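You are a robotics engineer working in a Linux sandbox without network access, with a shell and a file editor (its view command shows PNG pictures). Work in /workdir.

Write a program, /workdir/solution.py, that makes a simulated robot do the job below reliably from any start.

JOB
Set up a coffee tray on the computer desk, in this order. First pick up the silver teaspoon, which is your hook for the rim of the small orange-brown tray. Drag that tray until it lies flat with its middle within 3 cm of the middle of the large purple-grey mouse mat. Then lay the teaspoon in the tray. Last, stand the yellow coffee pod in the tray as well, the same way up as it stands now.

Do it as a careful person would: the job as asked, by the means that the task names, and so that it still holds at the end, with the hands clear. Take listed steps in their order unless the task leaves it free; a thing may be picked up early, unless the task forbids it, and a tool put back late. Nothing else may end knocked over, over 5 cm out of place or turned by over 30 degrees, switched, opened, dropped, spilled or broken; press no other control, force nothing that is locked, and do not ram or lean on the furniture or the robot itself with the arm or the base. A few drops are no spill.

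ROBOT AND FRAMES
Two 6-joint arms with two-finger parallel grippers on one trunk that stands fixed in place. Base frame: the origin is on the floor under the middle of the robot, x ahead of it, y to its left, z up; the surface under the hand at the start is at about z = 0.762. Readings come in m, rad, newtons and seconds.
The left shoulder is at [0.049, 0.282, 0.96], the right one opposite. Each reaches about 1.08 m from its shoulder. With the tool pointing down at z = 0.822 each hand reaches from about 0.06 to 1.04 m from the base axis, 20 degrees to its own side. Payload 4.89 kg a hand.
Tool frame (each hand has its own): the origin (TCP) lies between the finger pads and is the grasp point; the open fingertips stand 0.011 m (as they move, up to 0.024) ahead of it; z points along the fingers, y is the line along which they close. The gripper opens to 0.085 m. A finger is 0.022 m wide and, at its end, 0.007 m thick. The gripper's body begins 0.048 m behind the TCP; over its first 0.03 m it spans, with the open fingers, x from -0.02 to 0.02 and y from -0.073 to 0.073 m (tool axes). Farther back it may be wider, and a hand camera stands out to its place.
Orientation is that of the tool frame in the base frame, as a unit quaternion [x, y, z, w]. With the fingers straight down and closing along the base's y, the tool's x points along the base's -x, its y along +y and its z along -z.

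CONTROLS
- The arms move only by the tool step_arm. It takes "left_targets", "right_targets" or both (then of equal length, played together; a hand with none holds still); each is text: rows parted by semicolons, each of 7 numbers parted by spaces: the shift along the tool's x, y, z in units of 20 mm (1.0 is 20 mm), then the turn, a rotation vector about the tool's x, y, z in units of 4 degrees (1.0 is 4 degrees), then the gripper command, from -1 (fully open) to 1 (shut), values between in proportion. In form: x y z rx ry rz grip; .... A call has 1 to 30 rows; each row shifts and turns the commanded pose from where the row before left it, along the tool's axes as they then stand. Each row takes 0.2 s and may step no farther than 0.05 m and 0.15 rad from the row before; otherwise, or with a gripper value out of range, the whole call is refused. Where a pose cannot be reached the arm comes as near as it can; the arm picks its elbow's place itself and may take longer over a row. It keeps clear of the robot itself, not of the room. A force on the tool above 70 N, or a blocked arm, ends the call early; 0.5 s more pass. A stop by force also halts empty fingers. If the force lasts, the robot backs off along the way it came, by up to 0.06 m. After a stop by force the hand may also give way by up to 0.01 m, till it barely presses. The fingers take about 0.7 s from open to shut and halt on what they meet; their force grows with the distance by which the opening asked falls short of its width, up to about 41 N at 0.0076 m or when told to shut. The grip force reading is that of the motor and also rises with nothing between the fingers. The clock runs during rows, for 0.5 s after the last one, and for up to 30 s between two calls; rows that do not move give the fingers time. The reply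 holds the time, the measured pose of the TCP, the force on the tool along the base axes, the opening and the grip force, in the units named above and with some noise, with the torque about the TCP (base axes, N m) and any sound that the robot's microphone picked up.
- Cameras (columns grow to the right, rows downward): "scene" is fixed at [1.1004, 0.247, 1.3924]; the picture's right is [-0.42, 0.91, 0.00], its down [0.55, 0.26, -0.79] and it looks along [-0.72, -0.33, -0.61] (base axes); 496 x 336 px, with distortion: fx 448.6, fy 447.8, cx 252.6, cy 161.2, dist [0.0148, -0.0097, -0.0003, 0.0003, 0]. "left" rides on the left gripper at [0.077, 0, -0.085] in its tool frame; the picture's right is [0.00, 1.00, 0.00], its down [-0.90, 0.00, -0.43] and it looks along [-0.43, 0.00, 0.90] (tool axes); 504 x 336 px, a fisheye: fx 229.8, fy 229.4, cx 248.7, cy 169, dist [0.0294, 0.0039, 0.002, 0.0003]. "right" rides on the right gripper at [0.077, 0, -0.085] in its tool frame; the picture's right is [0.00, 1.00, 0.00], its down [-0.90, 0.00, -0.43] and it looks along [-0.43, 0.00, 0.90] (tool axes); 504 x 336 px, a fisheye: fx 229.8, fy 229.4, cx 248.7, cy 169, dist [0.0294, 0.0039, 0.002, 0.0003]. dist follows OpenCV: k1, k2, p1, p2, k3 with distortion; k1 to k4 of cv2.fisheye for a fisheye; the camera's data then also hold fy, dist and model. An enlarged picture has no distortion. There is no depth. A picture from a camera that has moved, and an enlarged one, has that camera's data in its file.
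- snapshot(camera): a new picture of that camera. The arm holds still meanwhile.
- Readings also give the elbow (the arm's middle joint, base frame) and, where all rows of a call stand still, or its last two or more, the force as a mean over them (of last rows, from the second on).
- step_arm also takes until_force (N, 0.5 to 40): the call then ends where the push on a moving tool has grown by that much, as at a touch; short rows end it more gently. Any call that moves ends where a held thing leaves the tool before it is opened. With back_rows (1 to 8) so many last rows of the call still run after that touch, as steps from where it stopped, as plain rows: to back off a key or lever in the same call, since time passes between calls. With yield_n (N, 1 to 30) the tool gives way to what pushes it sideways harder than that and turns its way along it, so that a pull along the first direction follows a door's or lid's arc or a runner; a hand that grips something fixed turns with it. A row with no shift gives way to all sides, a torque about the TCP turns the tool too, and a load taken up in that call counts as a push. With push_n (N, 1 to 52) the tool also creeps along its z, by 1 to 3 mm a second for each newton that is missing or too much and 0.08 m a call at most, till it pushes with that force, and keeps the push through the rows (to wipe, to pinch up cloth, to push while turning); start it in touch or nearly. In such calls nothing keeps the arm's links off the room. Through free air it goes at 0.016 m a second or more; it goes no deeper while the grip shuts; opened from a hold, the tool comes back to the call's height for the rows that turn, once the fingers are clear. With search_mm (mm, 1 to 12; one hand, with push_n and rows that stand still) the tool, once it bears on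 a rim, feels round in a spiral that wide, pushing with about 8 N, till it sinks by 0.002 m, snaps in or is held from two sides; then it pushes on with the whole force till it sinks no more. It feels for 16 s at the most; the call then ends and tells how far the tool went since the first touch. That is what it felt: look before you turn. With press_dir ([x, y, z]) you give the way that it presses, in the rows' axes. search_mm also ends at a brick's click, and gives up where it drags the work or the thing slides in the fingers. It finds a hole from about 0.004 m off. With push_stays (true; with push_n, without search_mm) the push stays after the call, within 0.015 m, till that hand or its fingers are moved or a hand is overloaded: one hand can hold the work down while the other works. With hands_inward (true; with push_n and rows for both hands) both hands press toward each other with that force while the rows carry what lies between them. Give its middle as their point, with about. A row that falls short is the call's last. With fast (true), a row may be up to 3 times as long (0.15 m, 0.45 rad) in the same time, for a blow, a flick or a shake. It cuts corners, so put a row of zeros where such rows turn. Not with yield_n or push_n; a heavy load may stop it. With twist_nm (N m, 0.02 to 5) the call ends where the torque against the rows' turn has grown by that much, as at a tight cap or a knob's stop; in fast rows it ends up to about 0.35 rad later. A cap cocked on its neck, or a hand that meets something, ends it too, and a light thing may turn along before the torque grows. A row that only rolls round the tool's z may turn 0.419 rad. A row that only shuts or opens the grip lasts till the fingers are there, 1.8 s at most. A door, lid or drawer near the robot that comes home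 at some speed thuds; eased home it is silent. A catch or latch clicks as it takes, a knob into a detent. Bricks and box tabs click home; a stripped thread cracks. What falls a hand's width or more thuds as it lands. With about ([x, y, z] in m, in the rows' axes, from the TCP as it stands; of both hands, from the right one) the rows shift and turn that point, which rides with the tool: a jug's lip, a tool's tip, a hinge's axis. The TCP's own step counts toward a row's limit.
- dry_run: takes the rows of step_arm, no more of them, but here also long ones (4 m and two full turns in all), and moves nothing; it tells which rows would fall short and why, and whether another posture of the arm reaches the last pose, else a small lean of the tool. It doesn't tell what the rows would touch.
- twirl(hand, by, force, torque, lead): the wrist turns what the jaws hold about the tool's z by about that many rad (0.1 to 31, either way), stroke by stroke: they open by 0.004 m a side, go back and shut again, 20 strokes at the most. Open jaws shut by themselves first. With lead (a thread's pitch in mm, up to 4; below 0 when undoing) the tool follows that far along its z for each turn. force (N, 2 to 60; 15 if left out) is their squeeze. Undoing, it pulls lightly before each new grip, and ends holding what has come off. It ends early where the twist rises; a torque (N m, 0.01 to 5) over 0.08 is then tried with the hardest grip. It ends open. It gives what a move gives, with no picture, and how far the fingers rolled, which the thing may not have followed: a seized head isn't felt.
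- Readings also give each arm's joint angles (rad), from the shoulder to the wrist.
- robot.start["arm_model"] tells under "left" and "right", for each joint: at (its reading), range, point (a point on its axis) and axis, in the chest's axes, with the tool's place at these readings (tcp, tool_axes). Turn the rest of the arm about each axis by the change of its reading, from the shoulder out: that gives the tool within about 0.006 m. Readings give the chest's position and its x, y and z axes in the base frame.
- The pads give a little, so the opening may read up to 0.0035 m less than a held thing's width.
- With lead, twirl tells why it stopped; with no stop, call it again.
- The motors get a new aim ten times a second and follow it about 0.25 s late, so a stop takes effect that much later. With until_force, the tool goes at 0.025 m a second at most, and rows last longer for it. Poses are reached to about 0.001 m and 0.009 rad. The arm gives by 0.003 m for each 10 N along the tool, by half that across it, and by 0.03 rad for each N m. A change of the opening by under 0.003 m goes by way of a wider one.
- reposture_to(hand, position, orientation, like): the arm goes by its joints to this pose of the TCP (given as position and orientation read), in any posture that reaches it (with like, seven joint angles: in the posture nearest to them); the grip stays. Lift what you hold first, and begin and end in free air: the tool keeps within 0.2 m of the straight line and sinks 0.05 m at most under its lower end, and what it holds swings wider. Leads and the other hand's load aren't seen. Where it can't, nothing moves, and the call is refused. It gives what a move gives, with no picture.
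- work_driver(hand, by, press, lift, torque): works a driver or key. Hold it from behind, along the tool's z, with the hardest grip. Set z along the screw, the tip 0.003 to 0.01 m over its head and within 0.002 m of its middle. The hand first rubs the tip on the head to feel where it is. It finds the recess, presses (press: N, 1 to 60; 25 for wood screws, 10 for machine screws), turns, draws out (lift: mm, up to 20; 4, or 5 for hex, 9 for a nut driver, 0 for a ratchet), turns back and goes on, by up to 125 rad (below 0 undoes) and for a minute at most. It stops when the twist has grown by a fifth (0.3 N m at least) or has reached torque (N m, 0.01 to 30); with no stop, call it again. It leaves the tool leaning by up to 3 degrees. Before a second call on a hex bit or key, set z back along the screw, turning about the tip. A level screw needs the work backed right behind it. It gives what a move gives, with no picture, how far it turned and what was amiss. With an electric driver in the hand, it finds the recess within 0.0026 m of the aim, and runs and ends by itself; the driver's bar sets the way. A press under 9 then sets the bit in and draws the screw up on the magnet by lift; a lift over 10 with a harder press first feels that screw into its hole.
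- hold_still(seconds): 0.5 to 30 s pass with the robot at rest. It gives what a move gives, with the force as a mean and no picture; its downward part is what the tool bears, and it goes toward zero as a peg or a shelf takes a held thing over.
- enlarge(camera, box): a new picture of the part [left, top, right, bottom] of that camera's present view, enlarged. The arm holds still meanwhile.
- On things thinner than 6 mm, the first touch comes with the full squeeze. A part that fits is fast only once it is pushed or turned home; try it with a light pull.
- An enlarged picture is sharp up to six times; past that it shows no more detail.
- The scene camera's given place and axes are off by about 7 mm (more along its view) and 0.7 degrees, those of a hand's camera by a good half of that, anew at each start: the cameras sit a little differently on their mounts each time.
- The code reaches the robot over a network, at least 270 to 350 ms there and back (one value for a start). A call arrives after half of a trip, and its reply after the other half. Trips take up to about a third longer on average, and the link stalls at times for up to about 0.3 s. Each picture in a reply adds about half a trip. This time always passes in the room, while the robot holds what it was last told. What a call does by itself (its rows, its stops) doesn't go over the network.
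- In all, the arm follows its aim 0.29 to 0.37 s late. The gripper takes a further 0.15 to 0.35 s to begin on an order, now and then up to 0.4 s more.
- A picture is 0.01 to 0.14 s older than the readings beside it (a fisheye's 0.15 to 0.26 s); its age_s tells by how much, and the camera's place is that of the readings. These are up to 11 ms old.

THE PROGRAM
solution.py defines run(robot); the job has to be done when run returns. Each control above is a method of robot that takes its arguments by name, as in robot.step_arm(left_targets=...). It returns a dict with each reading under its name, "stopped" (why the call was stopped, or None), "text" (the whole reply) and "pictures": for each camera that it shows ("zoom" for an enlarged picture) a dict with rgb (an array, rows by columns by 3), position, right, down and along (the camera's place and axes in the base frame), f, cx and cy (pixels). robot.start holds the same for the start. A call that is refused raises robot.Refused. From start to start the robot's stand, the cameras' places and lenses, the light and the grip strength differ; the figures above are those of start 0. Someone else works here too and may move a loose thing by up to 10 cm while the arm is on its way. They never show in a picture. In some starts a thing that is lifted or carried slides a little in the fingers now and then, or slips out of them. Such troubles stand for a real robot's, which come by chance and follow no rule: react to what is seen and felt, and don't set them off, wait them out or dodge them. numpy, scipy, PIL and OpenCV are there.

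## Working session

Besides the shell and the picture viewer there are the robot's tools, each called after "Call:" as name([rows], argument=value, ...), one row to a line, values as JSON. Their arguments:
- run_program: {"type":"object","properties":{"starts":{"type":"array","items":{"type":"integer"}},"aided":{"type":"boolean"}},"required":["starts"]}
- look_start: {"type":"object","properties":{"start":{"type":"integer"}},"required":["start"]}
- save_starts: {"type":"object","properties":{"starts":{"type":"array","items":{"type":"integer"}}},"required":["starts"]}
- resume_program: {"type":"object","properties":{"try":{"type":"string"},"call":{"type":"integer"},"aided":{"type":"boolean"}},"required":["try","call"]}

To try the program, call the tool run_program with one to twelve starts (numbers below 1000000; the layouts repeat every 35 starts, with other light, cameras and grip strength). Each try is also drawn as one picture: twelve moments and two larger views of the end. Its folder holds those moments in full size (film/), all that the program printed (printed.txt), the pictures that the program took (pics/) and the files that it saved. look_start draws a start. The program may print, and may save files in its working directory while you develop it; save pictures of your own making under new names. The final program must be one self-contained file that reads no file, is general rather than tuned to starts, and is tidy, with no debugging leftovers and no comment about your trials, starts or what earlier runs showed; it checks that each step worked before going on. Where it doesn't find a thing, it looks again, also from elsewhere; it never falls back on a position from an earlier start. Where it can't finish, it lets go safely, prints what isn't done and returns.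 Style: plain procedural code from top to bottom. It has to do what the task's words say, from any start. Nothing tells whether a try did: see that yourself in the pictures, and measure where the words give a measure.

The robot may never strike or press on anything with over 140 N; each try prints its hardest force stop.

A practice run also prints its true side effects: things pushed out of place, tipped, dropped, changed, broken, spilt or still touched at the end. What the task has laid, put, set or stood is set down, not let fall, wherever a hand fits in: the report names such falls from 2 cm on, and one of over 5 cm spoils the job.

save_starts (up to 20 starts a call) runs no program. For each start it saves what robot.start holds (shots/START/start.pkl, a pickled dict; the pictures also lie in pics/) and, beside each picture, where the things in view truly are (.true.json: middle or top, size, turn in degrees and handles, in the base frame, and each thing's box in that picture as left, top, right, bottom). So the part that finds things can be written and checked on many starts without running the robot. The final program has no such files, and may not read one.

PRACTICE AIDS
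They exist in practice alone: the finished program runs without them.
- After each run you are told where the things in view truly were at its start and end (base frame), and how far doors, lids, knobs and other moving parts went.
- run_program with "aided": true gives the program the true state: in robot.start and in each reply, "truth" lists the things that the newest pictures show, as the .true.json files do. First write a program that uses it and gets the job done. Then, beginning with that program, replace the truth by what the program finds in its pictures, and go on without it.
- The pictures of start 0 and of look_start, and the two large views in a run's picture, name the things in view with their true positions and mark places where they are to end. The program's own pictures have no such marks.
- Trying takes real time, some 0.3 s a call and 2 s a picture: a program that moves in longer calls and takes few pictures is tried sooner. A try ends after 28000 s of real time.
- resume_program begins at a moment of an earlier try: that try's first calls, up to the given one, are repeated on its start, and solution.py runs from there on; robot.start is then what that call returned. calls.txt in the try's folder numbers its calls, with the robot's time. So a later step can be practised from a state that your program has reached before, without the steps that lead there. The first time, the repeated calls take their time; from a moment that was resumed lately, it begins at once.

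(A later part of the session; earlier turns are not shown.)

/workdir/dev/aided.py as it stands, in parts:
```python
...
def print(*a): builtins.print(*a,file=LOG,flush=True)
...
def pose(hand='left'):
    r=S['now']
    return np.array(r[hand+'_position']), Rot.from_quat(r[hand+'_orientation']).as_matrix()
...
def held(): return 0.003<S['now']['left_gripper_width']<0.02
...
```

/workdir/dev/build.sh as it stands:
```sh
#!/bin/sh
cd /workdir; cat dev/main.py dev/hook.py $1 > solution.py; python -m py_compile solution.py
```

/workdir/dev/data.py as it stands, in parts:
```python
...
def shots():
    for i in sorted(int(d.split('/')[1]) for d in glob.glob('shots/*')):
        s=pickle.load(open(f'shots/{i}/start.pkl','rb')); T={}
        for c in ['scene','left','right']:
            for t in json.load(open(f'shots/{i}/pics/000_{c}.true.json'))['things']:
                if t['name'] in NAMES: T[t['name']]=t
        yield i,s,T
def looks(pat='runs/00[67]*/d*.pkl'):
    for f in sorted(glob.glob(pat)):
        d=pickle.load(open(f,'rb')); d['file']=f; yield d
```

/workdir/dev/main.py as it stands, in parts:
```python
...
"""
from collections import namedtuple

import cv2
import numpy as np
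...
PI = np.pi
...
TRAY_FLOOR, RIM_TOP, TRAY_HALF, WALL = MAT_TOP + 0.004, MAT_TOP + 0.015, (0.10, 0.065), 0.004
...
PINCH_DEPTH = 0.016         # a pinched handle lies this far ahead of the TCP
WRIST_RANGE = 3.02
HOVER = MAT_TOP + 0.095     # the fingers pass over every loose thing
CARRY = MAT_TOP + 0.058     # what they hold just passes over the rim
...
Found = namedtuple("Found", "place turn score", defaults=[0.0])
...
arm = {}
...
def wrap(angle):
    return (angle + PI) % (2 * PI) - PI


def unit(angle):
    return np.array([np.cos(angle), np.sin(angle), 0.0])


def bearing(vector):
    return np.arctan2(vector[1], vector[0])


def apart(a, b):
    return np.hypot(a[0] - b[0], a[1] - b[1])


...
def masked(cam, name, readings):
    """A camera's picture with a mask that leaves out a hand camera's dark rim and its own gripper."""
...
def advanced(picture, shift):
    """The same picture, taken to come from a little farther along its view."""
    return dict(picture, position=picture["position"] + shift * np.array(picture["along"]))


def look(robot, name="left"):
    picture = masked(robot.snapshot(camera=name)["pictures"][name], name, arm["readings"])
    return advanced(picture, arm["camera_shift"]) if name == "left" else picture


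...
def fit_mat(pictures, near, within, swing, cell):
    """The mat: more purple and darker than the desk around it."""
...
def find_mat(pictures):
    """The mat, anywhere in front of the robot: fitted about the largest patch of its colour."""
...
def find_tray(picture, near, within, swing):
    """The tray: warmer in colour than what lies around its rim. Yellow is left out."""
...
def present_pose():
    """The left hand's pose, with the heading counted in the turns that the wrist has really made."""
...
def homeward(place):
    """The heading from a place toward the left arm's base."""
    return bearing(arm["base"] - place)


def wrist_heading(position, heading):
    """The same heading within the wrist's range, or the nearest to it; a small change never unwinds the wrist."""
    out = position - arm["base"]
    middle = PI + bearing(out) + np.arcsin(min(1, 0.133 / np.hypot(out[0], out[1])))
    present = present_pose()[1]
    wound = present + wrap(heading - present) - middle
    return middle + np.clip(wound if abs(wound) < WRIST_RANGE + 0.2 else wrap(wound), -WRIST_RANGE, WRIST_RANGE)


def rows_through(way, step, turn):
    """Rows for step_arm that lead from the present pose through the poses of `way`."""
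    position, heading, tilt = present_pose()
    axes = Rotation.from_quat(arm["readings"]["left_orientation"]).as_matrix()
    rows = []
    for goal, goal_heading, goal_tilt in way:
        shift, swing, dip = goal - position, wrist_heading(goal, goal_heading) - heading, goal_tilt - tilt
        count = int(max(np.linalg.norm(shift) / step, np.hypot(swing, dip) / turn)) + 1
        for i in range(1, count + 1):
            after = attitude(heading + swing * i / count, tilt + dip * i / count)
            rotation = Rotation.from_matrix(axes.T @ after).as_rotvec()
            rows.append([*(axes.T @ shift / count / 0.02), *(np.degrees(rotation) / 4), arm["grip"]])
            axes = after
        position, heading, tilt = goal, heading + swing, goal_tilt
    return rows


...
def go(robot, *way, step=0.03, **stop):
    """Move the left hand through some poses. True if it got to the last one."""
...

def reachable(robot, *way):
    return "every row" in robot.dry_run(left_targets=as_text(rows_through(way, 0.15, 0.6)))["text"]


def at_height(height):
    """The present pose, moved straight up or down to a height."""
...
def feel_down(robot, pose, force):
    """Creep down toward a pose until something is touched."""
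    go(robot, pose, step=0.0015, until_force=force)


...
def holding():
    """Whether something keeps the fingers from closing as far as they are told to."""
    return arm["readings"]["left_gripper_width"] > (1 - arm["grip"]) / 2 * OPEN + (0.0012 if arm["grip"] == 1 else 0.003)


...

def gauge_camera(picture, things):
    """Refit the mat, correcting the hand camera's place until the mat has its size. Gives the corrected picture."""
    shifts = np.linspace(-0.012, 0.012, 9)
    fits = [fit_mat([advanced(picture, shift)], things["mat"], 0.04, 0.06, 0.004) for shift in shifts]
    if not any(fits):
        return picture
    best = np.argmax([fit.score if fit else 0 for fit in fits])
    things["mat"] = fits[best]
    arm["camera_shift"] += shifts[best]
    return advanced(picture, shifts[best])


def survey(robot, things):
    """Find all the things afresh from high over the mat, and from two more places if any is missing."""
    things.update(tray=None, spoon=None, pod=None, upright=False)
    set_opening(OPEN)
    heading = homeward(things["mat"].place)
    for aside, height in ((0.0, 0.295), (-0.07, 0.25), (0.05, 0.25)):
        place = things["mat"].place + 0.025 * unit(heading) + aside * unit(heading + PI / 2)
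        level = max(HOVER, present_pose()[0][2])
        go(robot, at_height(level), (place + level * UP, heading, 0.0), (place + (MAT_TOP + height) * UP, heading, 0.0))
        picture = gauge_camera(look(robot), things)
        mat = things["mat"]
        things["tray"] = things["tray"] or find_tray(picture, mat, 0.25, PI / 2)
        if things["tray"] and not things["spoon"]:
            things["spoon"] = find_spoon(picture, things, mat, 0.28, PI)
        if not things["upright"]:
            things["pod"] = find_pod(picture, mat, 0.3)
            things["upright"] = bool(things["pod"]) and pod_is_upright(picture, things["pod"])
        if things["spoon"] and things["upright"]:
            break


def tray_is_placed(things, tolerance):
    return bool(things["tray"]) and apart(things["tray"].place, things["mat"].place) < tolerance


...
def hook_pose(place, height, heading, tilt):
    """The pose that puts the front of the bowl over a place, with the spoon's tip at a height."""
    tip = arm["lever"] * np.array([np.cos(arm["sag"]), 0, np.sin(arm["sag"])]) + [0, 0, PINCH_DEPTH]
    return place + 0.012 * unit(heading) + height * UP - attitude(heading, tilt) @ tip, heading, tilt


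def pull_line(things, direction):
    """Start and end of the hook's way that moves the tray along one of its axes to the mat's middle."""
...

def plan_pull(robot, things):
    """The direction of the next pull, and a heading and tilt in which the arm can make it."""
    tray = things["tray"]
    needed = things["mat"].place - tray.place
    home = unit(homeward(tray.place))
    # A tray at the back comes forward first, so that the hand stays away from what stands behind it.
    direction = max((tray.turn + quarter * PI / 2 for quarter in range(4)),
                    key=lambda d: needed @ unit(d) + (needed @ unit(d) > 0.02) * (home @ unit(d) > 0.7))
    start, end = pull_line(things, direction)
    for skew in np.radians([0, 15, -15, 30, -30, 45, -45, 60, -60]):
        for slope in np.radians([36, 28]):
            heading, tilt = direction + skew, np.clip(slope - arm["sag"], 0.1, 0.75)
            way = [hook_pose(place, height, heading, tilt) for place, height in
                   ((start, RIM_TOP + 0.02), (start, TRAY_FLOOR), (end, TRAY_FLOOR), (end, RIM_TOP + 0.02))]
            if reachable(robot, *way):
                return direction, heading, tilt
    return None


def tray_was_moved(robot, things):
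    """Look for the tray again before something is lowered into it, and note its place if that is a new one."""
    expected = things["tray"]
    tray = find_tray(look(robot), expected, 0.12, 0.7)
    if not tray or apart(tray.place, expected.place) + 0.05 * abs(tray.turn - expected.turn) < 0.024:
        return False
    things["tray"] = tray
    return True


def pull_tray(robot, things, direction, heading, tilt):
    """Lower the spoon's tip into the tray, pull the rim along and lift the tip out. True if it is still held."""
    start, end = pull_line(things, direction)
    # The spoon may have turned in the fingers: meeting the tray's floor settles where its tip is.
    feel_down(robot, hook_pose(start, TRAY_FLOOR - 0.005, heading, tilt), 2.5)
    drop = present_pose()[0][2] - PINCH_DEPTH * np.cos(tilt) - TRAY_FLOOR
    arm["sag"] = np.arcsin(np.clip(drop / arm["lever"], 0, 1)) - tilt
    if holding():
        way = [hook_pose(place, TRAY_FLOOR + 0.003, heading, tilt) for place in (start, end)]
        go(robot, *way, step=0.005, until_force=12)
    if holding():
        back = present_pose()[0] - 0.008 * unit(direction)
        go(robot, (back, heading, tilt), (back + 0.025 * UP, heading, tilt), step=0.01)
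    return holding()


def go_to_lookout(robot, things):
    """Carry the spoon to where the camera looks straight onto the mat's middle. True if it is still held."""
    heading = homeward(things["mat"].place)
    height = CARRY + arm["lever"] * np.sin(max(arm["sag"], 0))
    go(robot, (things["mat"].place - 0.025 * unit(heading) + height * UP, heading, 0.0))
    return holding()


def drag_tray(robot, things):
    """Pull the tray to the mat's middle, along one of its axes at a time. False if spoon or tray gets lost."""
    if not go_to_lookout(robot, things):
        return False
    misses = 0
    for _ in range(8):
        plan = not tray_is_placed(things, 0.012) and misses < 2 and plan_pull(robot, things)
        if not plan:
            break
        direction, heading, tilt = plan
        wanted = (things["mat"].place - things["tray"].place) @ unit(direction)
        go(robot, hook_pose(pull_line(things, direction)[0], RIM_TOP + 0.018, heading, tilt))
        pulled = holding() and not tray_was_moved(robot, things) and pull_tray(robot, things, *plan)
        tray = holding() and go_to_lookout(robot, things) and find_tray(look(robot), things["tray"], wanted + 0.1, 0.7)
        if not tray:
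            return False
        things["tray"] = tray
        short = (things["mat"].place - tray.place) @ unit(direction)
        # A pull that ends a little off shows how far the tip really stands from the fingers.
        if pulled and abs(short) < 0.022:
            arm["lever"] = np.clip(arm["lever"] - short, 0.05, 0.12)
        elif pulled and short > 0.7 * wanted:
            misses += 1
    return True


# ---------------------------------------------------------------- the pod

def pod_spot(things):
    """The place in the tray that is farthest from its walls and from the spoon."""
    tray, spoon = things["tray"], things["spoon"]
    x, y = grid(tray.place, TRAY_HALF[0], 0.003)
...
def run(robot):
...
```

```bash
cd /workdir && grep " mat OK" runs/012_start15/log.txt | head -20; cat > dev/t_m2.py <<'E'
import sys,pickle,cv2,numpy as np
sys.path.insert(0,'dev')
import main as M, data
from main import *
for i,s,T in data.shots():
    pics=[masked(p,n,s) for n,p in s['pictures'].items()]
    f=find_mat(pics); t=T['mouse mat']
    print(i,f and (np.round((f.place[:2]-t['centre'][:2])*1000),round((np.degrees(f.turn)-t['yaw']+90)%180-90,1),round(f.score,2)),end=' | ')
print(T['mouse mat'])
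E
python dev/t_m2.py
```

```text
   d00 mat OK [0.634 0.001] -44 s 0.88 err [41. -6.] 0 shift 0.009
   d08 mat OK [0.59  0.043] -44 s 1.04 err [-3. 36.] 0 shift 0.012
   d12 mat OK [0.594 0.045] -44 s 0.93 err [ 1. 38.] 0 shift 0.003
   d19 mat OK [0.634 0.013] -44 s 1.14 err [41.  6.] 0 shift -0.006
   d32 mat OK [0.604 0.047] -44 s 1.08 err [11. 40.] 0 shift -0.018
   d35 mat OK [0.63  0.027] -44 s 1.21 err [37. 20.] 0 shift -0.027
   d46 mat OK [0.614 0.049] -44 s 1.14 err [21. 42.] 0 shift -0.039
   d52 mat OK [0.628 0.031] -44 s 1.29 err [35. 24.] 0 shift -0.033
   d60 mat OK [0.614 0.049] -44 s 1.12 err [21. 42.] 0 shift -0.039
   d65 mat OK [0.628 0.031] -44 s 1.26 err [35. 24.] 0 shift -0.033
   d67 mat OK [0.614 0.049] -44 s 1.12 err [21. 42.] 0 shift -0.039
   d69 mat OK [0.628 0.031] -44 s 1.25 err [35. 24.] 0 shift -0.033
   d71 mat OK [0.614 0.049] -44 s 1.12 err [21. 42.] 0 shift -0.039
   d73 mat OK [0.628 0.031] -44 s 1.27 err [35. 24.] 0 shift -0.033
   d94 mat OK [0.614 0.049] -44 s 1.15 err [21. 42.] 0 shift -0.039
   d100 mat OK [0.628 0.031] -44 s 1.29 err [35. 24.] 0 shift -0.033
   d106 mat OK [0.614 0.049] -44 s 1.14 err [21. 42.] 0 shift -0.039
0 (array([0., 5.]), np.float64(-0.3), 1.13) | 1 (array([-2.,  0.]), np.float64(-0.1), 1.13) | 2 (array([ 9., 10.]), np.float64(0.6), 1.01) | 3 (array([-4.,  0.]), np.float64(-0.3), 1.15) | 4 (array([-4.,  1.]), np.float64(-0.1), 0.75) | 5 (array([ 2., -1.]), np.float64(-0.3), 1.18) | 6 (array([ 4., -1.]), np.float64(0.6), 1.11) | 7 (array([-3., -4.]), np.float64(-0.6), 1.22) | 8 (array([ 5., -2.]), np.float64(-0.3), 1.64) | 9 (array([-1., -1.]), np.float64(-0.3), 1.7) | 10 (array([1., 1.]), np.float64(-0.1), 1.42) | 11 (array([2., 5.]), np.float64(-0.3), 1.69) | 12 (array([-1.,  0.]), np.float64(-0.1), 1.18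) | 13 (array([-1., -0.]), np.float64(-0.7), 1.7) | 14 (array([-3.,  1.]), np.float64(-0.6), 1.65) | 15 (array([  9., -32.]), np.float64(89.7), 0.76) | 16 (array([-1., -2.]), np.float64(0.3), 1.11) | 17 (array([-4., -6.]), np.float64(-0.7), 1.16) | 18 (array([5., 6.]), np.float64(0.3), 1.21) | 19 (array([-1.,  5.]), np.float64(0.6), 1.36) | 20 (array([-2.,  1.]), np.float64(-1.9), 0.96) | 21 (array([-3., -0.]), np.float64(-0.7), 1.01) | 22 (array([1., 1.]), np.float64(-0.6), 1.33) | 23 (array([3., 0.]), np.float64(-0.3), 1.13) | 24 (array([-1.,  0.]), np.float64(-0.6), 0.97) | 25 (array([-1., -1.]), np.float64(-0.3), 1.18) | 26 (array([ 1., -4.]), np.float64(-0.1), 0.73) | 27 (array([-4.,  1.]), np.float64(-0.3), 1.4) | 28 (array([1., 5.]), np.float64(-1.8), 1.01) | 29 (array([13., 14.]), np.float64(-0.7), 1.1) | 30 (array([1., 0.]), np.float64(0.2), 1.33) | 31 (array([-2., -1.]), np.float64(-0.7), 1.0) | 32 (array([-1.,  1.]), np.float64(-1.2), 1.9) | 33 (array([-1., -0.]), np.float64(0.2), 1.0) | 34 (array([-2.,  2.]), np.float64(0.2), 0.98) | 35 (array([-2., -1.]), np.float64(0.2), 1.25) | 36 (array([-4.,  1.]), np.float64(-1.4), 0.79) | 37 (array([0., 4.]), np.float64(-0.3), 1.04) | 38 (array([-4.,  1.]), np.float64(-0.3), 1.25) | 39 (array([ 4., -1.]), np.float64(-0.6), 1.62) | {'name': 'mouse mat', 'centre': [0.415, 0.374, 0.763], 'size': [0.44, 0.38, 0.003], 'yaw': -89.0, 'tilt': 0, 'foot_top_z': [0.762, 0.765], 'box': [283, -32, 512, 192]}
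```

```bash
cd /workdir && sed -n 10,100p runs/012_start16/log.txt | cut -c1-130 | grep -v "^drag_tray\|^take_spoon"; echo; grep -A60 "PULL" runs/012_start20/log.txt | cut -c1-130 | grep -v "^drag_tray\|^take_spoon" | head -50
```

```text
   d00 pod OK [0.307 0.528] 0 s 0.76 err [-3. -7.] -0.0
   d01 spoon OK [0.346 0.214] 2 s 0.47 err [-4.  4.] 1.9
   d02 spoon OK [0.347 0.214] 1 s 0.45 err [-3.  4.] 0.8
   dry no: left hand would fall short: row 4, 5 (row 4: the arm would meet the robot's body; short by 0.041 m and 0.0 rad
   dry no: left hand would fall short: row 3 (row 3: the arm would meet the robot's body; short by 0.009 m and 0.0 rad; a
   dry no: left hand would fall short: row 4, 5 (row 4: the arm would meet the robot's body; short by 0.028 m and 0.0 rad
   PULL [180. 195.  26.] sag 1.7 lever 0.081
      TRUE spoon [0.543, 0.333, 0.836] -175.0 91 in hand c [13.  3. 13.] handle [-6.  1. 16.]
   d03 tray OK [0.526 0.318] -90 s 1.34 err [ 1. -3.] 0.4
pull_tray 49s [0.548 0.332 0.817] h195 t27 F [0.1, 0.4, -0.2] w0.0026 37.3 ["stopped in row 25 (left hand): the force on the tool 
pull_tray 55s [0.413 0.334 0.819] h195 t26 F [1.2, 0.6, 1.0] w0.0026 37.1 
pull_tray 57s [0.421 0.335 0.845] h195 t26 F [0.0, 0.2, -1.1] w0.0026 37.3 
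      TRUE spoon [0.423, 0.371, 0.81] 162.0 87 in hand c [13.  3. 13.] handle [-6. -1. 15.]
      TRUE tray [0.404, 0.325, 0.772] -82.0 0 
   d04 tray OK [0.404 0.322] -82 s 1.42 err [ 0. -3.] 0.0
   PULL [98. 98. 38.] sag -1.7 lever 0.087
      TRUE spoon [0.405, 0.331, 0.844] 87.0 92 in hand c [13.  3. 13.] handle [-6.  0. 16.]
   d05 tray OK [0.4   0.324] -82 s 1.04 err [-4. -2.] 0.2
pull_tray 70s [0.403 0.33  0.827] h98 t37 F [0.7, 0.2, 2.1] w0.0026 36.9 
pull_tray 75s [0.393 0.399 0.83 ] h98 t38 F [-0.1, -0.6, 0.3] w0.0026 37.5 
pull_tray 76s [0.394 0.39  0.854] h98 t38 F [0.0, -0.7, -0.7] w0.0026 37.0 
      TRUE spoon [0.422, 0.372, 0.81] 162.0 86 in hand c [13.  3. 14.] handle [-6. -0. 16.]
      TRUE tray [0.4, 0.365, 0.772] -81.0 0 
   d06 tray OK [0.4   0.362] -81 s 1.31 err [-0. -3.] 0.2
   dry no: left hand would fall short: row 6 (row 6: joint 6 at its end (1 is at the shoulder); short by 0.01 m and 0.017
   PULL [ 9.  9. 34.] sag -5.9 lever 0.081
      TRUE spoon [0.376, 0.355, 0.832] 10.0 91 in hand c [13.  2. 13.] handle [-7.  0. 16.]
   d07 tray OK [0.397 0.368] -80 s 1.11 err [-3.  4.] 1.3
pull_tray 88s [0.372 0.355 0.849] h21 t34 F [0.0, 0.1, -0.6] w0.0026 36.4 ['left hand out of reach, approached as far as the arm c
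pull_tray 93s [0.436 0.368 0.852] h20 t34 F [-0.7, -0.9, -0.5] w0.0026 37.4 
pull_tray 95s [0.426 0.365 0.876] h20 t34 F [0.5, -0.3, 0.2] w0.0026 37.8 
      TRUE spoon [0.424, 0.372, 0.841] 161.0 85 in hand c [13.  3. 13.] handle [-6. -0. 15.]
   d08 tray OK [0.4   0.362] -81 s 1.42 err [-0. -3.] 0.3
   PULL [ 9.  9. 14.] sag 21.9 lever 0.069
      TRUE spoon [0.39, 0.359, 0.837] 11.0 88 in hand c [13.  3. 14.] handle [-6.  0. 16.]
   d09 tray OK [0.398 0.368] -80 s 1.60 err [-2.  4.] 0.9
pull_tray 114s [0.382 0.359 0.82 ] h20 t14 F [0.1, 0.1, 0.5] w0.0026 37.2 
pull_tray 117s [0.415 0.365 0.824] h20 t15 F [-0.5, 0.0, 0.2] w0.0026 36.7 
pull_tray 119s [0.406 0.364 0.85 ] h20 t14 F [0.0, -0.6, -0.1] w0.0026 37.5 
      TRUE spoon [0.424, 0.372, 0.827] 162.0 86 in hand c [13.  3. 14.] handle [-6.  1. 16.]
   d10 tray OK [0.4   0.362] -81 s 1.39 err [-0. -3.] 0.4
   PULL [ 9.  9. 20.] sag 16.5 lever 0.058
      TRUE spoon [0.399, 0.361, 0.832] 11.0 89 in hand c [13.  3. 13.] handle [-6. -1. 16.]
   d11 tray OK [0.398 0.368] -80 s 1.45 err [-2.  4.] 1.1
pull_tray 136s [0.39  0.361 0.818] h20 t20 F [-0.2, 0.3, 0.8] w0.0026 37.3 ["stopped in row 23 (left hand): the force on the tool 
pull_tray 139s [0.43  0.366 0.819] h20 t20 F [-0.5, -0.8, 0.1] w0.0026 36.7 
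pull_tray 141s [0.422 0.366 0.845] h19 t19 F [0.2, 0.8, -0.7] w0.0026 37.1 
      TRUE spoon [0.423, 0.372, 0.826] 162.0 87 in hand c [13.  3. 13.] handle [-6.  0. 16.]
   d12 tray OK [0.4   0.361] -80 s 1.39 err [-1. -4.] 0.6
   PULL [10. 10. 20.] sag 16.1 lever 0.050
      TRUE spoon [0.405, 0.361, 0.826] 10.0 90 in hand c [13.  3. 13.] handle [-5. -0. 15.]
   d13 tray OK [0.4   0.368] -80 s 1.33 err [-1.  4.] 0.7
pull_tray 157s [0.398 0.362 0.82 ] h20 t20 F [0.2, 0.8, 0.3] w0.0026 37.1 ["stopped in row 18 (left hand): the force on the tool c
pull_tray 160s [0.441 0.368 0.824] h20 t20 F [-0.1, 0.3, -0.4] w0.0026 37.0 
pull_tray 162s [0.435 0.366 0.849] h20 t20 F [1.0, -0.3, -0.8] w0.0026 36.8 
      TRUE spoon [0.422, 0.371, 0.833] 162.0 86 in hand c [14.  3. 14.] handle [-6.  0. 15.]
   d14 tray OK [0.4   0.362] -80 s 1.43 err [-1. -3.] 0.7
   PULL [10. 10.  9.] sag 26.9 lever 0.050
      TRUE spoon [0.406, 0.362, 0.828] 10.0 87 in hand c [13.  3. 14.] handle [-6.  0. 16.]
   d15 tray OK [0.398 0.368] -80 s 1.42 err [-3.  4.] 0.8
pull_tray 181s [0.394 0.362 0.809] h20 t9 F [-0.7, 0.3, -0.3] w0.0026 37.4 ["stopped in row 24 (left hand): the force on the tool 
pull_tray 183s [0.43  0.367 0.812] h20 t9 F [0.1, 0.1, -0.4] w0.0026 37.2 
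pull_tray 185s [0.424 0.366 0.836] h20 t9 F [-0.6, -0.4, -0.7] w0.0026 36.7 
      TRUE spoon [0.42, 0.371, 0.828] 162.0 86 in hand c [13.  3. 14.] handle [-6.  0. 16.]
   d16 tray OK [0.4   0.361] -81 s 1.43 err [-1. -4.] 0.3
   PULL [ 9.  9. 17.] sag 19.5 lever 0.050
      TRUE spoon [0.408, 0.36, 0.826] 10.0 89 in hand c [13.  3. 13.] handle [-6.  0. 16.]
   d17 tray OK [0.4   0.368] -80 s 1.34 err [-1.  4.] 0.9

   PULL [178. 208.  26.] sag 1.7 lever 0.081
      TRUE spoon [0.545, 0.345, 0.83] -150.0 31 in hand c [10. -1. 18.] handle [-10.  -0.  17.]
      TRUE tray [0.526, 0.327, 0.772] -93.0 0 
   d09 tray OK [0.526 0.323] -93 s 1.25 err [-0. -4.] 0.0
pull_tray 89s [0.541 0.348 0.816] h209 t26 F [0.1, 0.8, 1.4] w0.0073 40.4 
pull_tray 96s [0.406 0.353 0.818] h208 t26 F [0.9, -0.4, 0.0] w0.0029 36.1 
pull_tray 98s [0.414 0.352 0.843] h208 t27 F [0.0, -0.3, 0.3] w0.0029 36.3 
      TRUE spoon [0.424, 0.365, 0.81] -178.0 90 in hand c [ 9. -2. 14.] handle [-10.   0.  17.]
      TRUE tray [0.426, 0.33, 0.772] -113.0 0 
   d10 tray OK [0.424 0.328] -112 s 1.27 err [-2. -3.] 0.7
   dry no: left hand would fall short: row 2, 3, 4, 5 (row 2: the arm would meet the robot's body; short by 0.012 m and 0
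   dry no: left hand would fall short: row 2, 3, 4 (row 2: the arm would meet the robot's body; short by 0.031 m and 0.0 
   dry no: left hand would fall short: row 2, 3, 4, 5 (row 2: the arm would meet the robot's body; short by 0.011 m and 0
   dry no: left hand would fall short: row 2, 3, 4 (row 2: the arm would meet the robot's body; short by 0.032 m and 0.0 
   dry no: left hand would fall short: row 2, 3, 4, 5 (row 2: the arm would meet the robot's body; short by 0.011 m and 0
   dry no: left hand would fall short: row 4, 5 (row 4: the arm would meet the robot's body; short by 0.058 m and 0.0 rad
   dry no: left hand would fall short: row 2, 3, 4, 5 (row 2: the arm would meet the robot's body; short by 0.008 m and 0
   dry no: left hand would fall short: row 3, 4 (row 3: the arm would meet the robot's body; short by 0.056 m and 0.0 rad
   dry no: left hand would fall short: row 3, 4, 5 (row 3: the arm would meet the robot's body; short by 0.015 m and 0.0 
   dry no: left hand would fall short: row 4, 5 (row 4: the arm would meet the robot's body; short by 0.038 m and 0.0 rad
   dry no: left hand would fall short: row 4, 5 (row 4: the arm would meet the robot's body; short by 0.054 m and 0.0 rad
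   dry no: left hand would fall short: row 4, 5 (row 4: the arm would meet the robot's body; short by 0.043 m and 0.0 rad
   dry no: left hand would fall short: row 5 (row 5: the arm would meet the robot's body; short by 0.024 m and 0.0 rad; a
   dry no: left hand would fall short: row 4 (row 4: the arm would meet the robot's body; short by 0.014 m and 0.0 rad; a
   dry no: left hand would fall short: row 4, 5 (row 4: the arm would meet the robot's body; short by 0.035 m and 0.0 rad
   dry no: left hand would fall short: row 4, 5 (row 4: the arm would meet the robot's body; short by 0.028 m and 0.0 rad
   PULL [158.  98.  38.] sag -2.3 lever 0.065
      TRUE spoon [0.406, 0.304, 0.831] 108.0 96 in hand c [ 9. -3. 15.] handle [-10.   0.  17.]
   d11 tray OK [0.424 0.332] -113 s 0.95 err [-2.  2.] 0.3
pull_tray 114s [0.409 0.306 0.824] h97 t38 F [0.4, -0.7, 0.2] w0.0029 36.1 ["stopped in row 18 (left hand): the force on the tool 
pull_tray 118s [0.354 0.33  0.827] h98 t38 F [0.9, -0.2, 0.0] w0.0029 36.3 
pull_tray 119s [0.361 0.327 0.852] h97 t38 F [-0.3, 1.0, 0.4] w0.0029 36.3 
      TRUE spoon [0.424, 0.366, 0.812] -179.0 90 in hand c [ 8. -3. 14.] handle [-11.  -0.  17.]
      TRUE tray [0.386, 0.349, 0.772] -106.0 0 
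   d12 tray OK [0.384 0.346] -106 s 1.05 err [-3. -3.] -0.1
   PULL [74. 74. 33.] sag 2.9 lever 0.079
      TRUE spoon [0.385, 0.359, 0.842] 85.0 96 in hand c [ 9. -3. 14.] handle [-10.   0.  17.]
   d13 tray OK [0.385 0.355] -106 s 1.16 err [-1.  6.] -0.5
pull_tray 134s [0.388 0.359 0.824] h74 t33 F [0.5, 0.2, 0.1] w0.0029 36.5 
pull_tray 137s [0.405 0.412 0.827] h73 t33 F [0.0, -1.2, 0.3] w0.0029 36.5 
pull_tray 139s [0.401 0.404 0.85 ] h74 t33 F [-1.2, -0.4, -0.2] w0.0029 36.5 
      TRUE spoon [0.426, 0.366, 0.811] -178.0 90 in hand c [ 9. -3. 14.] handle [-10.  -0.  17.]
      TRUE tray [0.393, 0.379, 0.772] -107.0 0 
   d14 tray OK [0.391 0.376] -107 s 0.98 err [-2. -3.] 0.0
   PULL [-17. -17.  37.] sag -1.5 lever 0.078
      TRUE spoon [0.372, 0.384, 0.84] -6.0 96 in hand c [ 9. -3. 14.] handle [-10.   0.  17.]
   d15 tray OK [0.397 0.38 ] -107 s 1.10 err [4. 1.] -0.4
pull_tray 156s [0.371 0.381 0.823] h343 t38 F [0.6, 1.0, 1.9] w0.0029 36.4 ["stopped in row 23 (left hand): the force on the tool 
pull_tray 159s [0.413 0.368 0.828] h343 t37 F [-2.6, 0.3, 1.6] w0.0029 36.3 
pull_tray 160s [0.406 0.372 0.852] h343 t38 F [0.8, 0.7, -0.3] w0.0029 35.8 
```

```bash
cd /workdir && python - <<'E'
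import re,glob,numpy as np
for f in sorted(glob.glob('runs/01*/log.txt')):
    out=[]
    for l in open(f):
        m=re.search(r'\] (\S+) (\S+) in hand c \[(.*?)\] handle \[(.*?)\]',l)
        if m:
            c=np.array(m[3].split(),float);h=np.array(m[4].split(),float)
            if np.linalg.norm(c)<60: out.append('%d/%d%s'%(np.degrees(np.arctan2(c[2]-h[2],c[0]-h[0])),c[0]+70,'f' if float(m[2])>70 else ''))
        m=re.search(r'sag (\S+) lever (\S+)',l)
        if m: out.append('(%d/%d)'%(float(m[1]),1000*float(m[2])))
    print(f[5:-8],' '.join(out)[:330])
E
grep -n "out of reach" runs/01*/log.txt | cut -c1-260; sed -n 1,3p runs/012_start16/calls.txt | cut -c1-200
```

```text
010_start0 0/83 (2/81) -3/83 -8/82 -5/82 (-2/81) -6/81 -6/82 -6/82
010_start1 0/84 (2/81) 0/84 -5/84 -11/84 (-6/81) -8/84 -11/83 -11/83
010_start5 -2/72f (2/81) -6/72f -3/71f -6/72f (-4/81) -6/72f -5/72f -6/71f (-8/81) -3/72f -8/72f -6/72f (-9/81) -3/72f 0/75
011_start10 0/82 (1/81) -3/82 -6/81 -3/82 (-2/81) -2/82 -8/82 -8/82
011_start12 0/82 (1/81) 3/82 -2/83 -2/83 (-2/78) -5/83 -6/82 -6/82 0/80
011_start15 -3/89 (1/81) -3/89 -11/89 -6/88 (-2/81) -6/88 -8/87 -11/87 (-7/71) -3/87 -5/87 (-7/71) -6/86 -20/85 -18/85
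011_start3 0/82 (1/81) 0/83 -9/81f -8/82f (-3/83) -8/82f -8/82f -6/82f
011_start4 11/83 (1/81) 11/83 -5/82 0/80 (-1/87) 3/80 -6/80 -5/80
011_start6 0/85 (1/81) 0/85 -5/84 -6/84 (-4/83) -6/84 -8/84 -8/85
011_start7 3/84 (1/81) 0/84 -5/84 -6/84 (0/80) -6/84 -8/83f -8/84f
011_start8 -3/86 (1/81) 0/86 -6/85f -6/85f (0/83) -2/85f -2/86f 3/86f
012_start11 (1/81) 0/84 -2/84 (-3/85) 2/82 -6/80
012_start13 (1/81) 0/77 0/76f (-1/77) 0/76f -3/76f
012_start14 (1/81) 0/82 -2/82 (-2/84) 0/82 -5/81
012_start15 (1/81) 0/91 -5/91f (2/87) -2/91f 0/91f (1/81) 0/85 (1/81) 8/83 -6/82f (-3/65) -6/81f -8/82f (1/68) 21/71 20/72 (34/77) 21/71 18/71 (31/67) 18/71 11/72f (26/79) 11/72f 12/71f (21/69) 11/72f 11/72f (1/81) 0/73 -3/73 (1/81) 0/73 -2/73 (-3/81) -3/73 -8/72f (-6/81) -6/72f -12/72f (1/68) 8/58 8/59 (1/68) 6/58 14/59 (0/50) 8/59 (1/81) 
012_start16 (1/81) -8/83f -6/83f (-1/87) -8/83f -6/83f (-5/81) -8/83f -6/83f (21/69) -6/83f -6/83f (16/58) -8/83f -8/83f (16/50) -6/83f -2/84f (26/50) -6/83f -6/83f (19/50) -8/83f -6/83f
012_start17 (1/81) -6/86f -3/86f (-1/83) -6/86f -3/86f
012_start18 (1/81) 0/89 -6/87f (-2/81) -6/87f -6/87f (-1/94) -6/87f -6/87f
012_start19 (1/81) -3/74f -5/74f (-2/77) -6/74f -8/74f
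012_start20 (1/81) 2/80 -8/79f (-2/65) -6/79f -8/78f (2/79) -8/79f -8/79f (-1/78) -8/79f -8/79f
012_start9 (1/81) 0/79 -6/79f (-2/78) -2/79f -6/79f
runs/012_start16/log.txt:51:pull_tray 88s [0.372 0.355 0.849] h21 t34 F [0.0, 0.1, -0.6] w0.0026 36.4 ['left hand out of reach, approached as far as the arm can: row 2 (row 2: joint 6 at its end (1 is at the shoulder); short by 0.003 m and 0.017 rad)']
runs/012_start18/log.txt:29:pull_tray 56s [0.426 0.326 0.819] h180 t26 F [0.5, 0.0, 0.2] w0.0029 21.2 ["left hand out of reach, approached as far as the arm can: row 29 (row 29: the arm would meet the robot's body; short by 0.004 m and 0.0 rad)"]
1 4.5 s step_arm
2 7.3 s step_arm
3 7.8 s snapshot
```

```bash
cd /workdir && python - <<'E'
s=open('dev/main.py').read()
def rep(a,b):
    global s
    assert s.count(a)==1,(s.count(a),a)
    s=s.replace(a,b)
rep('''from collections import namedtuple
''','''from collections import namedtuple
from itertools import product
''')
a=s.index('def gauge_camera'); b=s.index('def survey(')
s=s[:a]+'''def gauge_camera(picture, things):
    """Refit the mat either way round, and correct the hand camera's place so that the mat has its true size."""
    place, turn, _ = things["mat"]
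    fits = [(fit_mat([advanced(picture, shift)], Found(place, turn + quarter), 0.1, 0.08, 0.004), shift)
            for shift in np.linspace(-0.012, 0.012, 9) - arm["camera_shift"] for quarter in (0, PI / 2)]
    fits = [(mat, shift) for mat, shift in fits if mat]
    if not fits:
        return picture
    things["mat"], shift = max(fits, key=lambda fit: fit[0].score)
    arm["camera_shift"] += shift
    return advanced(picture, shift)


'''+s[b:]
a=s.index('def wrist_heading'); b=s.index('def rows_through')
s=s[:a]+'''def wrist_middle(position):
    """The heading that the hand has at a position when the wrist is in the middle of its range."""
    return PI + bearing(position - arm["base"]) + np.arcsin(min(1, WRIST_OFFSET / apart(position, arm["base"])))


def wrist_heading(position, heading):
    """The same heading within the wrist's range, or the nearest to it; a small change never unwinds the wrist."""
    middle, present = wrist_middle(position), present_pose()[1]
    wound = present + wrap(heading - present) - middle
    return middle + np.clip(wound if abs(wound) < WRIST_RANGE + 0.2 else wrap(wound), -WRIST_RANGE, WRIST_RANGE)


'''+s[b:]
rep('''WRIST_RANGE = 3.02
''','''WRIST_RANGE = 3.02          # the wrist rolls this far either way
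WRIST_OFFSET = 0.133        # and stands this far beside the plane of the arm
''')
rep('''def reachable(robot, *way):
''','''def reachable(robot, *way):
    """Whether the arm can go through some poses, with the wrist clear of the ends of its range."""
    if any(abs(wrap(heading - wrist_middle(position))) > WRIST_RANGE - 0.1 for position, heading, _ in way):
        return False
''')
rep('''    """Creep down toward a pose until something is touched."""
    go(robot, pose, step=0.0015, until_force=force)
''','''    """Creep down toward a pose. True if the hand touched something or got there."""
    return go(robot, pose, step=0.0015, until_force=force) or "force" in (arm["readings"]["stopped"] or "")
''')
a=s.index('def plan_pull'); b=s.index('def tray_was_moved')
s=s[:a]+'''def plan_pull(robot, things):
    """The direction of the next pull, and a heading and tilt in which the arm can make it."""
    tray = things["tray"]
    needs = {d: (things["mat"].place - tray.place) @ unit(d) for d in tray.turn + np.arange(4) * PI / 2}
    home = unit(homeward(tray.place))
    # A tray at the back comes forward first, so that the hand stays away from what stands behind it.
    directions = sorted((d for d in needs if needs[d] > 0.008), reverse=True,
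                        key=lambda d: (needs[d] > 0.02 and home @ unit(d) > 0.7, needs[d]))
    skews = np.radians([0, 15, -15, 30, -30, 45, -45, 60, -60])
    for direction, skew, slope in product(directions, skews, np.radians([36, 28])):
        start, end = pull_line(things, direction)
        heading, tilt = direction + skew, np.clip(slope - arm["sag"], 0.3, 0.75)
        way = [hook_pose(place, height, heading, tilt + spare) for place, height, spare in
               ((start, RIM_TOP + 0.02, 0), (start, TRAY_FLOOR - 0.005, 0.04),
                (end, TRAY_FLOOR, 0.04), (end, RIM_TOP + 0.02, 0))]
        if reachable(robot, *way):
            return direction, heading, tilt
    return None


'''+s[b:]
rep('''    feel_down(robot, hook_pose(start, TRAY_FLOOR - 0.005, heading, tilt), 2.5)
    drop = present_pose()[0][2] - PINCH_DEPTH * np.cos(tilt) - TRAY_FLOOR
    arm["sag"] = np.arcsin(np.clip(drop / arm["lever"], 0, 1)) - tilt
    if holding():
        way''','''    if feel_down(robot, hook_pose(start, TRAY_FLOOR - 0.005, heading, tilt), 2.5) and holding():
        drop = present_pose()[0][2] - PINCH_DEPTH * np.cos(tilt) - TRAY_FLOOR
        arm["sag"] = np.arcsin(np.clip(drop / arm["lever"], 0, 1)) - tilt
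        way''')
rep('''lift the tip out. True if it is still held."""''','''lift the tip out again."""''')
rep('''step=0.01)
    return holding()
''','''step=0.01)
''')
a=s.index('def drag_tray'); b=s.index('# ---------------------------------------------------------------- the pod')
s=s[:a]+'''def drag_tray(robot, things):
    """Pull the tray toward the mat's middle, along one of its axes at a time. False if spoon or tray gets lost."""
    if not go_to_lookout(robot, things):
        return False
    misses = 0
    for _ in range(6):
        plan = not tray_is_placed(things, 0.015) and misses < 2 and plan_pull(robot, things)
        if not plan:
            break
        direction, heading, tilt = plan
        go(robot, hook_pose(pull_line(things, direction)[0], RIM_TOP + 0.018, heading, tilt))
        pulling = holding() and not tray_was_moved(robot, things)
        if pulling:
            pull_tray(robot, things, direction, heading, tilt)
        before = things["tray"]
        if not (holding() and go_to_lookout(robot, things)):
            return False
        tray = find_tray(look(robot), before, apart(before.place, things["mat"].place) + 0.1, 0.7)
        if not tray:
            return False
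        things["tray"] = tray
        short = (things["mat"].place - tray.place) @ unit(direction)
        if (tray.place - before.place) @ unit(direction) < 0.005:
            misses += 1
        elif pulling and abs(short) < 0.03:
            # A pull that ends a little off shows that the tip stands nearer to the fingers, or farther.
            arm["lever"] -= 0.6 * short
    return True


'''+s[b:]
open('dev/main.py','w').write(s)
E
sed -i 's/import main as M, data/import main as M, data/' dev/t_all.py; rm -f runs/*/shift.txt
cat > dev/t_g.py <<'E'
import sys,glob,time,cv2
sys.path.insert(0,'dev')
import main as M, data
from main import *
from multiprocessing import Pool
cv2.setNumThreads(1)
def one(run):
    o=[]
    for k,d in enumerate([d for d in data.looks(run+'/d*.pkl') if d['tag']=='survey'][:4]):
        t=d['truth']['mouse mat']; c=np.array(t['centre'])*[1,1,0]; M.arm['camera_shift']=0
        th={'mat':Found(c+[0.04,-0.05,0],np.radians(t['yaw']+92))}; t0=time.time()
        M.gauge_camera(masked(d['cam'],d['name'],d['now']),th); f=th['mat']
        o.append('%.0fmm %.1f° s%.2f sh%.0f'%(1000*apart(f.place,c),(np.degrees(f.turn)-t['yaw']+90)%180-90,f.score,1000*M.arm['camera_shift']))
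        if k==0: open(run+'/shift.txt','w').write(str(M.arm['camera_shift']))
    return run[5:]+' '+' | '.join(o)+' %.1fs'%(time.time()-t0)
with Pool() as p: print('\n'.join(p.map(one,sorted(sum((glob.glob('runs/%s*'%a) for a in sys.argv[1:]),[])))))
E
python dev/t_g.py 010 011 012
```

```text
010_start0 4mm -0.5° s2.05 sh-3 | 4mm -0.2° s2.05 sh-3 | 4mm -0.2° s2.08 sh-3 2.6s
010_start1 4mm 0.1° s1.99 sh0 | 4mm 0.1° s1.93 sh0 | 4mm 0.1° s1.95 sh0 2.7s
010_start5 3mm 0.4° s2.02 sh3 | 3mm 0.4° s2.00 sh3 | 3mm 0.1° s2.02 sh3 | 3mm 0.4° s2.02 sh3 2.6s
011_start10 4mm -0.5° s2.01 sh3 | 4mm -0.5° s1.96 sh3 | 4mm -0.5° s1.98 sh3 | 4mm -0.5° s2.01 sh3 2.7s
011_start12 3mm -0.5° s1.96 sh-3 | 4mm -0.2° s1.96 sh0 | 3mm -0.2° s1.83 sh-3 | 4mm -0.2° s2.00 sh0 2.6s
011_start15 6mm 0.1° s2.18 sh9 | 6mm 0.1° s2.12 sh9 | 6mm 0.1° s2.16 sh9 | 6mm 0.1° s2.15 sh9 2.9s
011_start3 4mm -0.2° s2.01 sh-3 | 4mm -0.2° s1.96 sh-3 | 4mm -0.2° s1.96 sh-3 2.6s
011_start4 8mm -0.2° s1.96 sh0 | 8mm 0.1° s1.93 sh0 | 8mm 0.1° s1.94 sh0 2.6s
011_start6 3mm -0.2° s2.07 sh-3 | 3mm -0.2° s2.05 sh-3 | 3mm -0.2° s2.11 sh-3 2.6s
011_start7 6mm -0.5° s1.96 sh3 | 6mm -0.5° s1.96 sh3 | 6mm -0.5° s1.98 sh3 2.8s
011_start8 4mm -0.2° s2.14 sh0 | 6mm -0.2° s2.06 sh0 | 4mm -0.2° s1.96 sh0 2.6s
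012_start11 4mm -0.2° s2.10 sh-3 | 4mm 0.1° s2.07 sh-3 | 4mm 0.1° s2.00 sh-3 2.6s
012_start13 2mm -0.2° s2.04 sh0 | 2mm -0.2° s2.10 sh0 | 2mm -0.2° s2.12 sh0 2.6s
012_start14 4mm -0.2° s1.97 sh3 | 4mm -0.2° s2.08 sh3 | 4mm -0.2° s2.14 sh3 2.5s
012_start15 6mm -0.2° s1.59 sh9 | 6mm 0.1° s1.72 sh9 | 6mm 0.1° s2.24 sh9 | 6mm 0.1° s1.89 sh9 2.7s
012_start16 6mm 0.4° s1.92 sh0 | 6mm 0.4° s1.97 sh0 | 4mm 0.4° s1.99 sh0 2.6s
012_start17 4mm -0.2° s1.91 sh6 | 4mm -0.2° s2.00 sh9 | 4mm 0.1° s2.06 sh9 2.6s
012_start18 6mm 0.1° s1.92 sh-3 | 6mm 0.1° s1.98 sh-3 | 6mm 0.1° s1.98 sh-3 2.6s
012_start19 8mm 0.1° s2.12 sh0 | 8mm 0.1° s2.13 sh0 | 6mm 0.1° s2.09 sh0 | 6mm 0.1° s2.11 sh0 2.6s
012_start20 6mm -0.2° s1.82 sh9 | 6mm -0.2° s2.05 sh9 | 7mm -0.2° s2.07 sh9 | 7mm -0.2° s2.08 sh9 2.6s
012_start9 0mm -0.5° s2.07 sh3 | 0mm -0.2° s2.05 sh3 | 0mm -0.5° s2.08 sh3 2.5s
```

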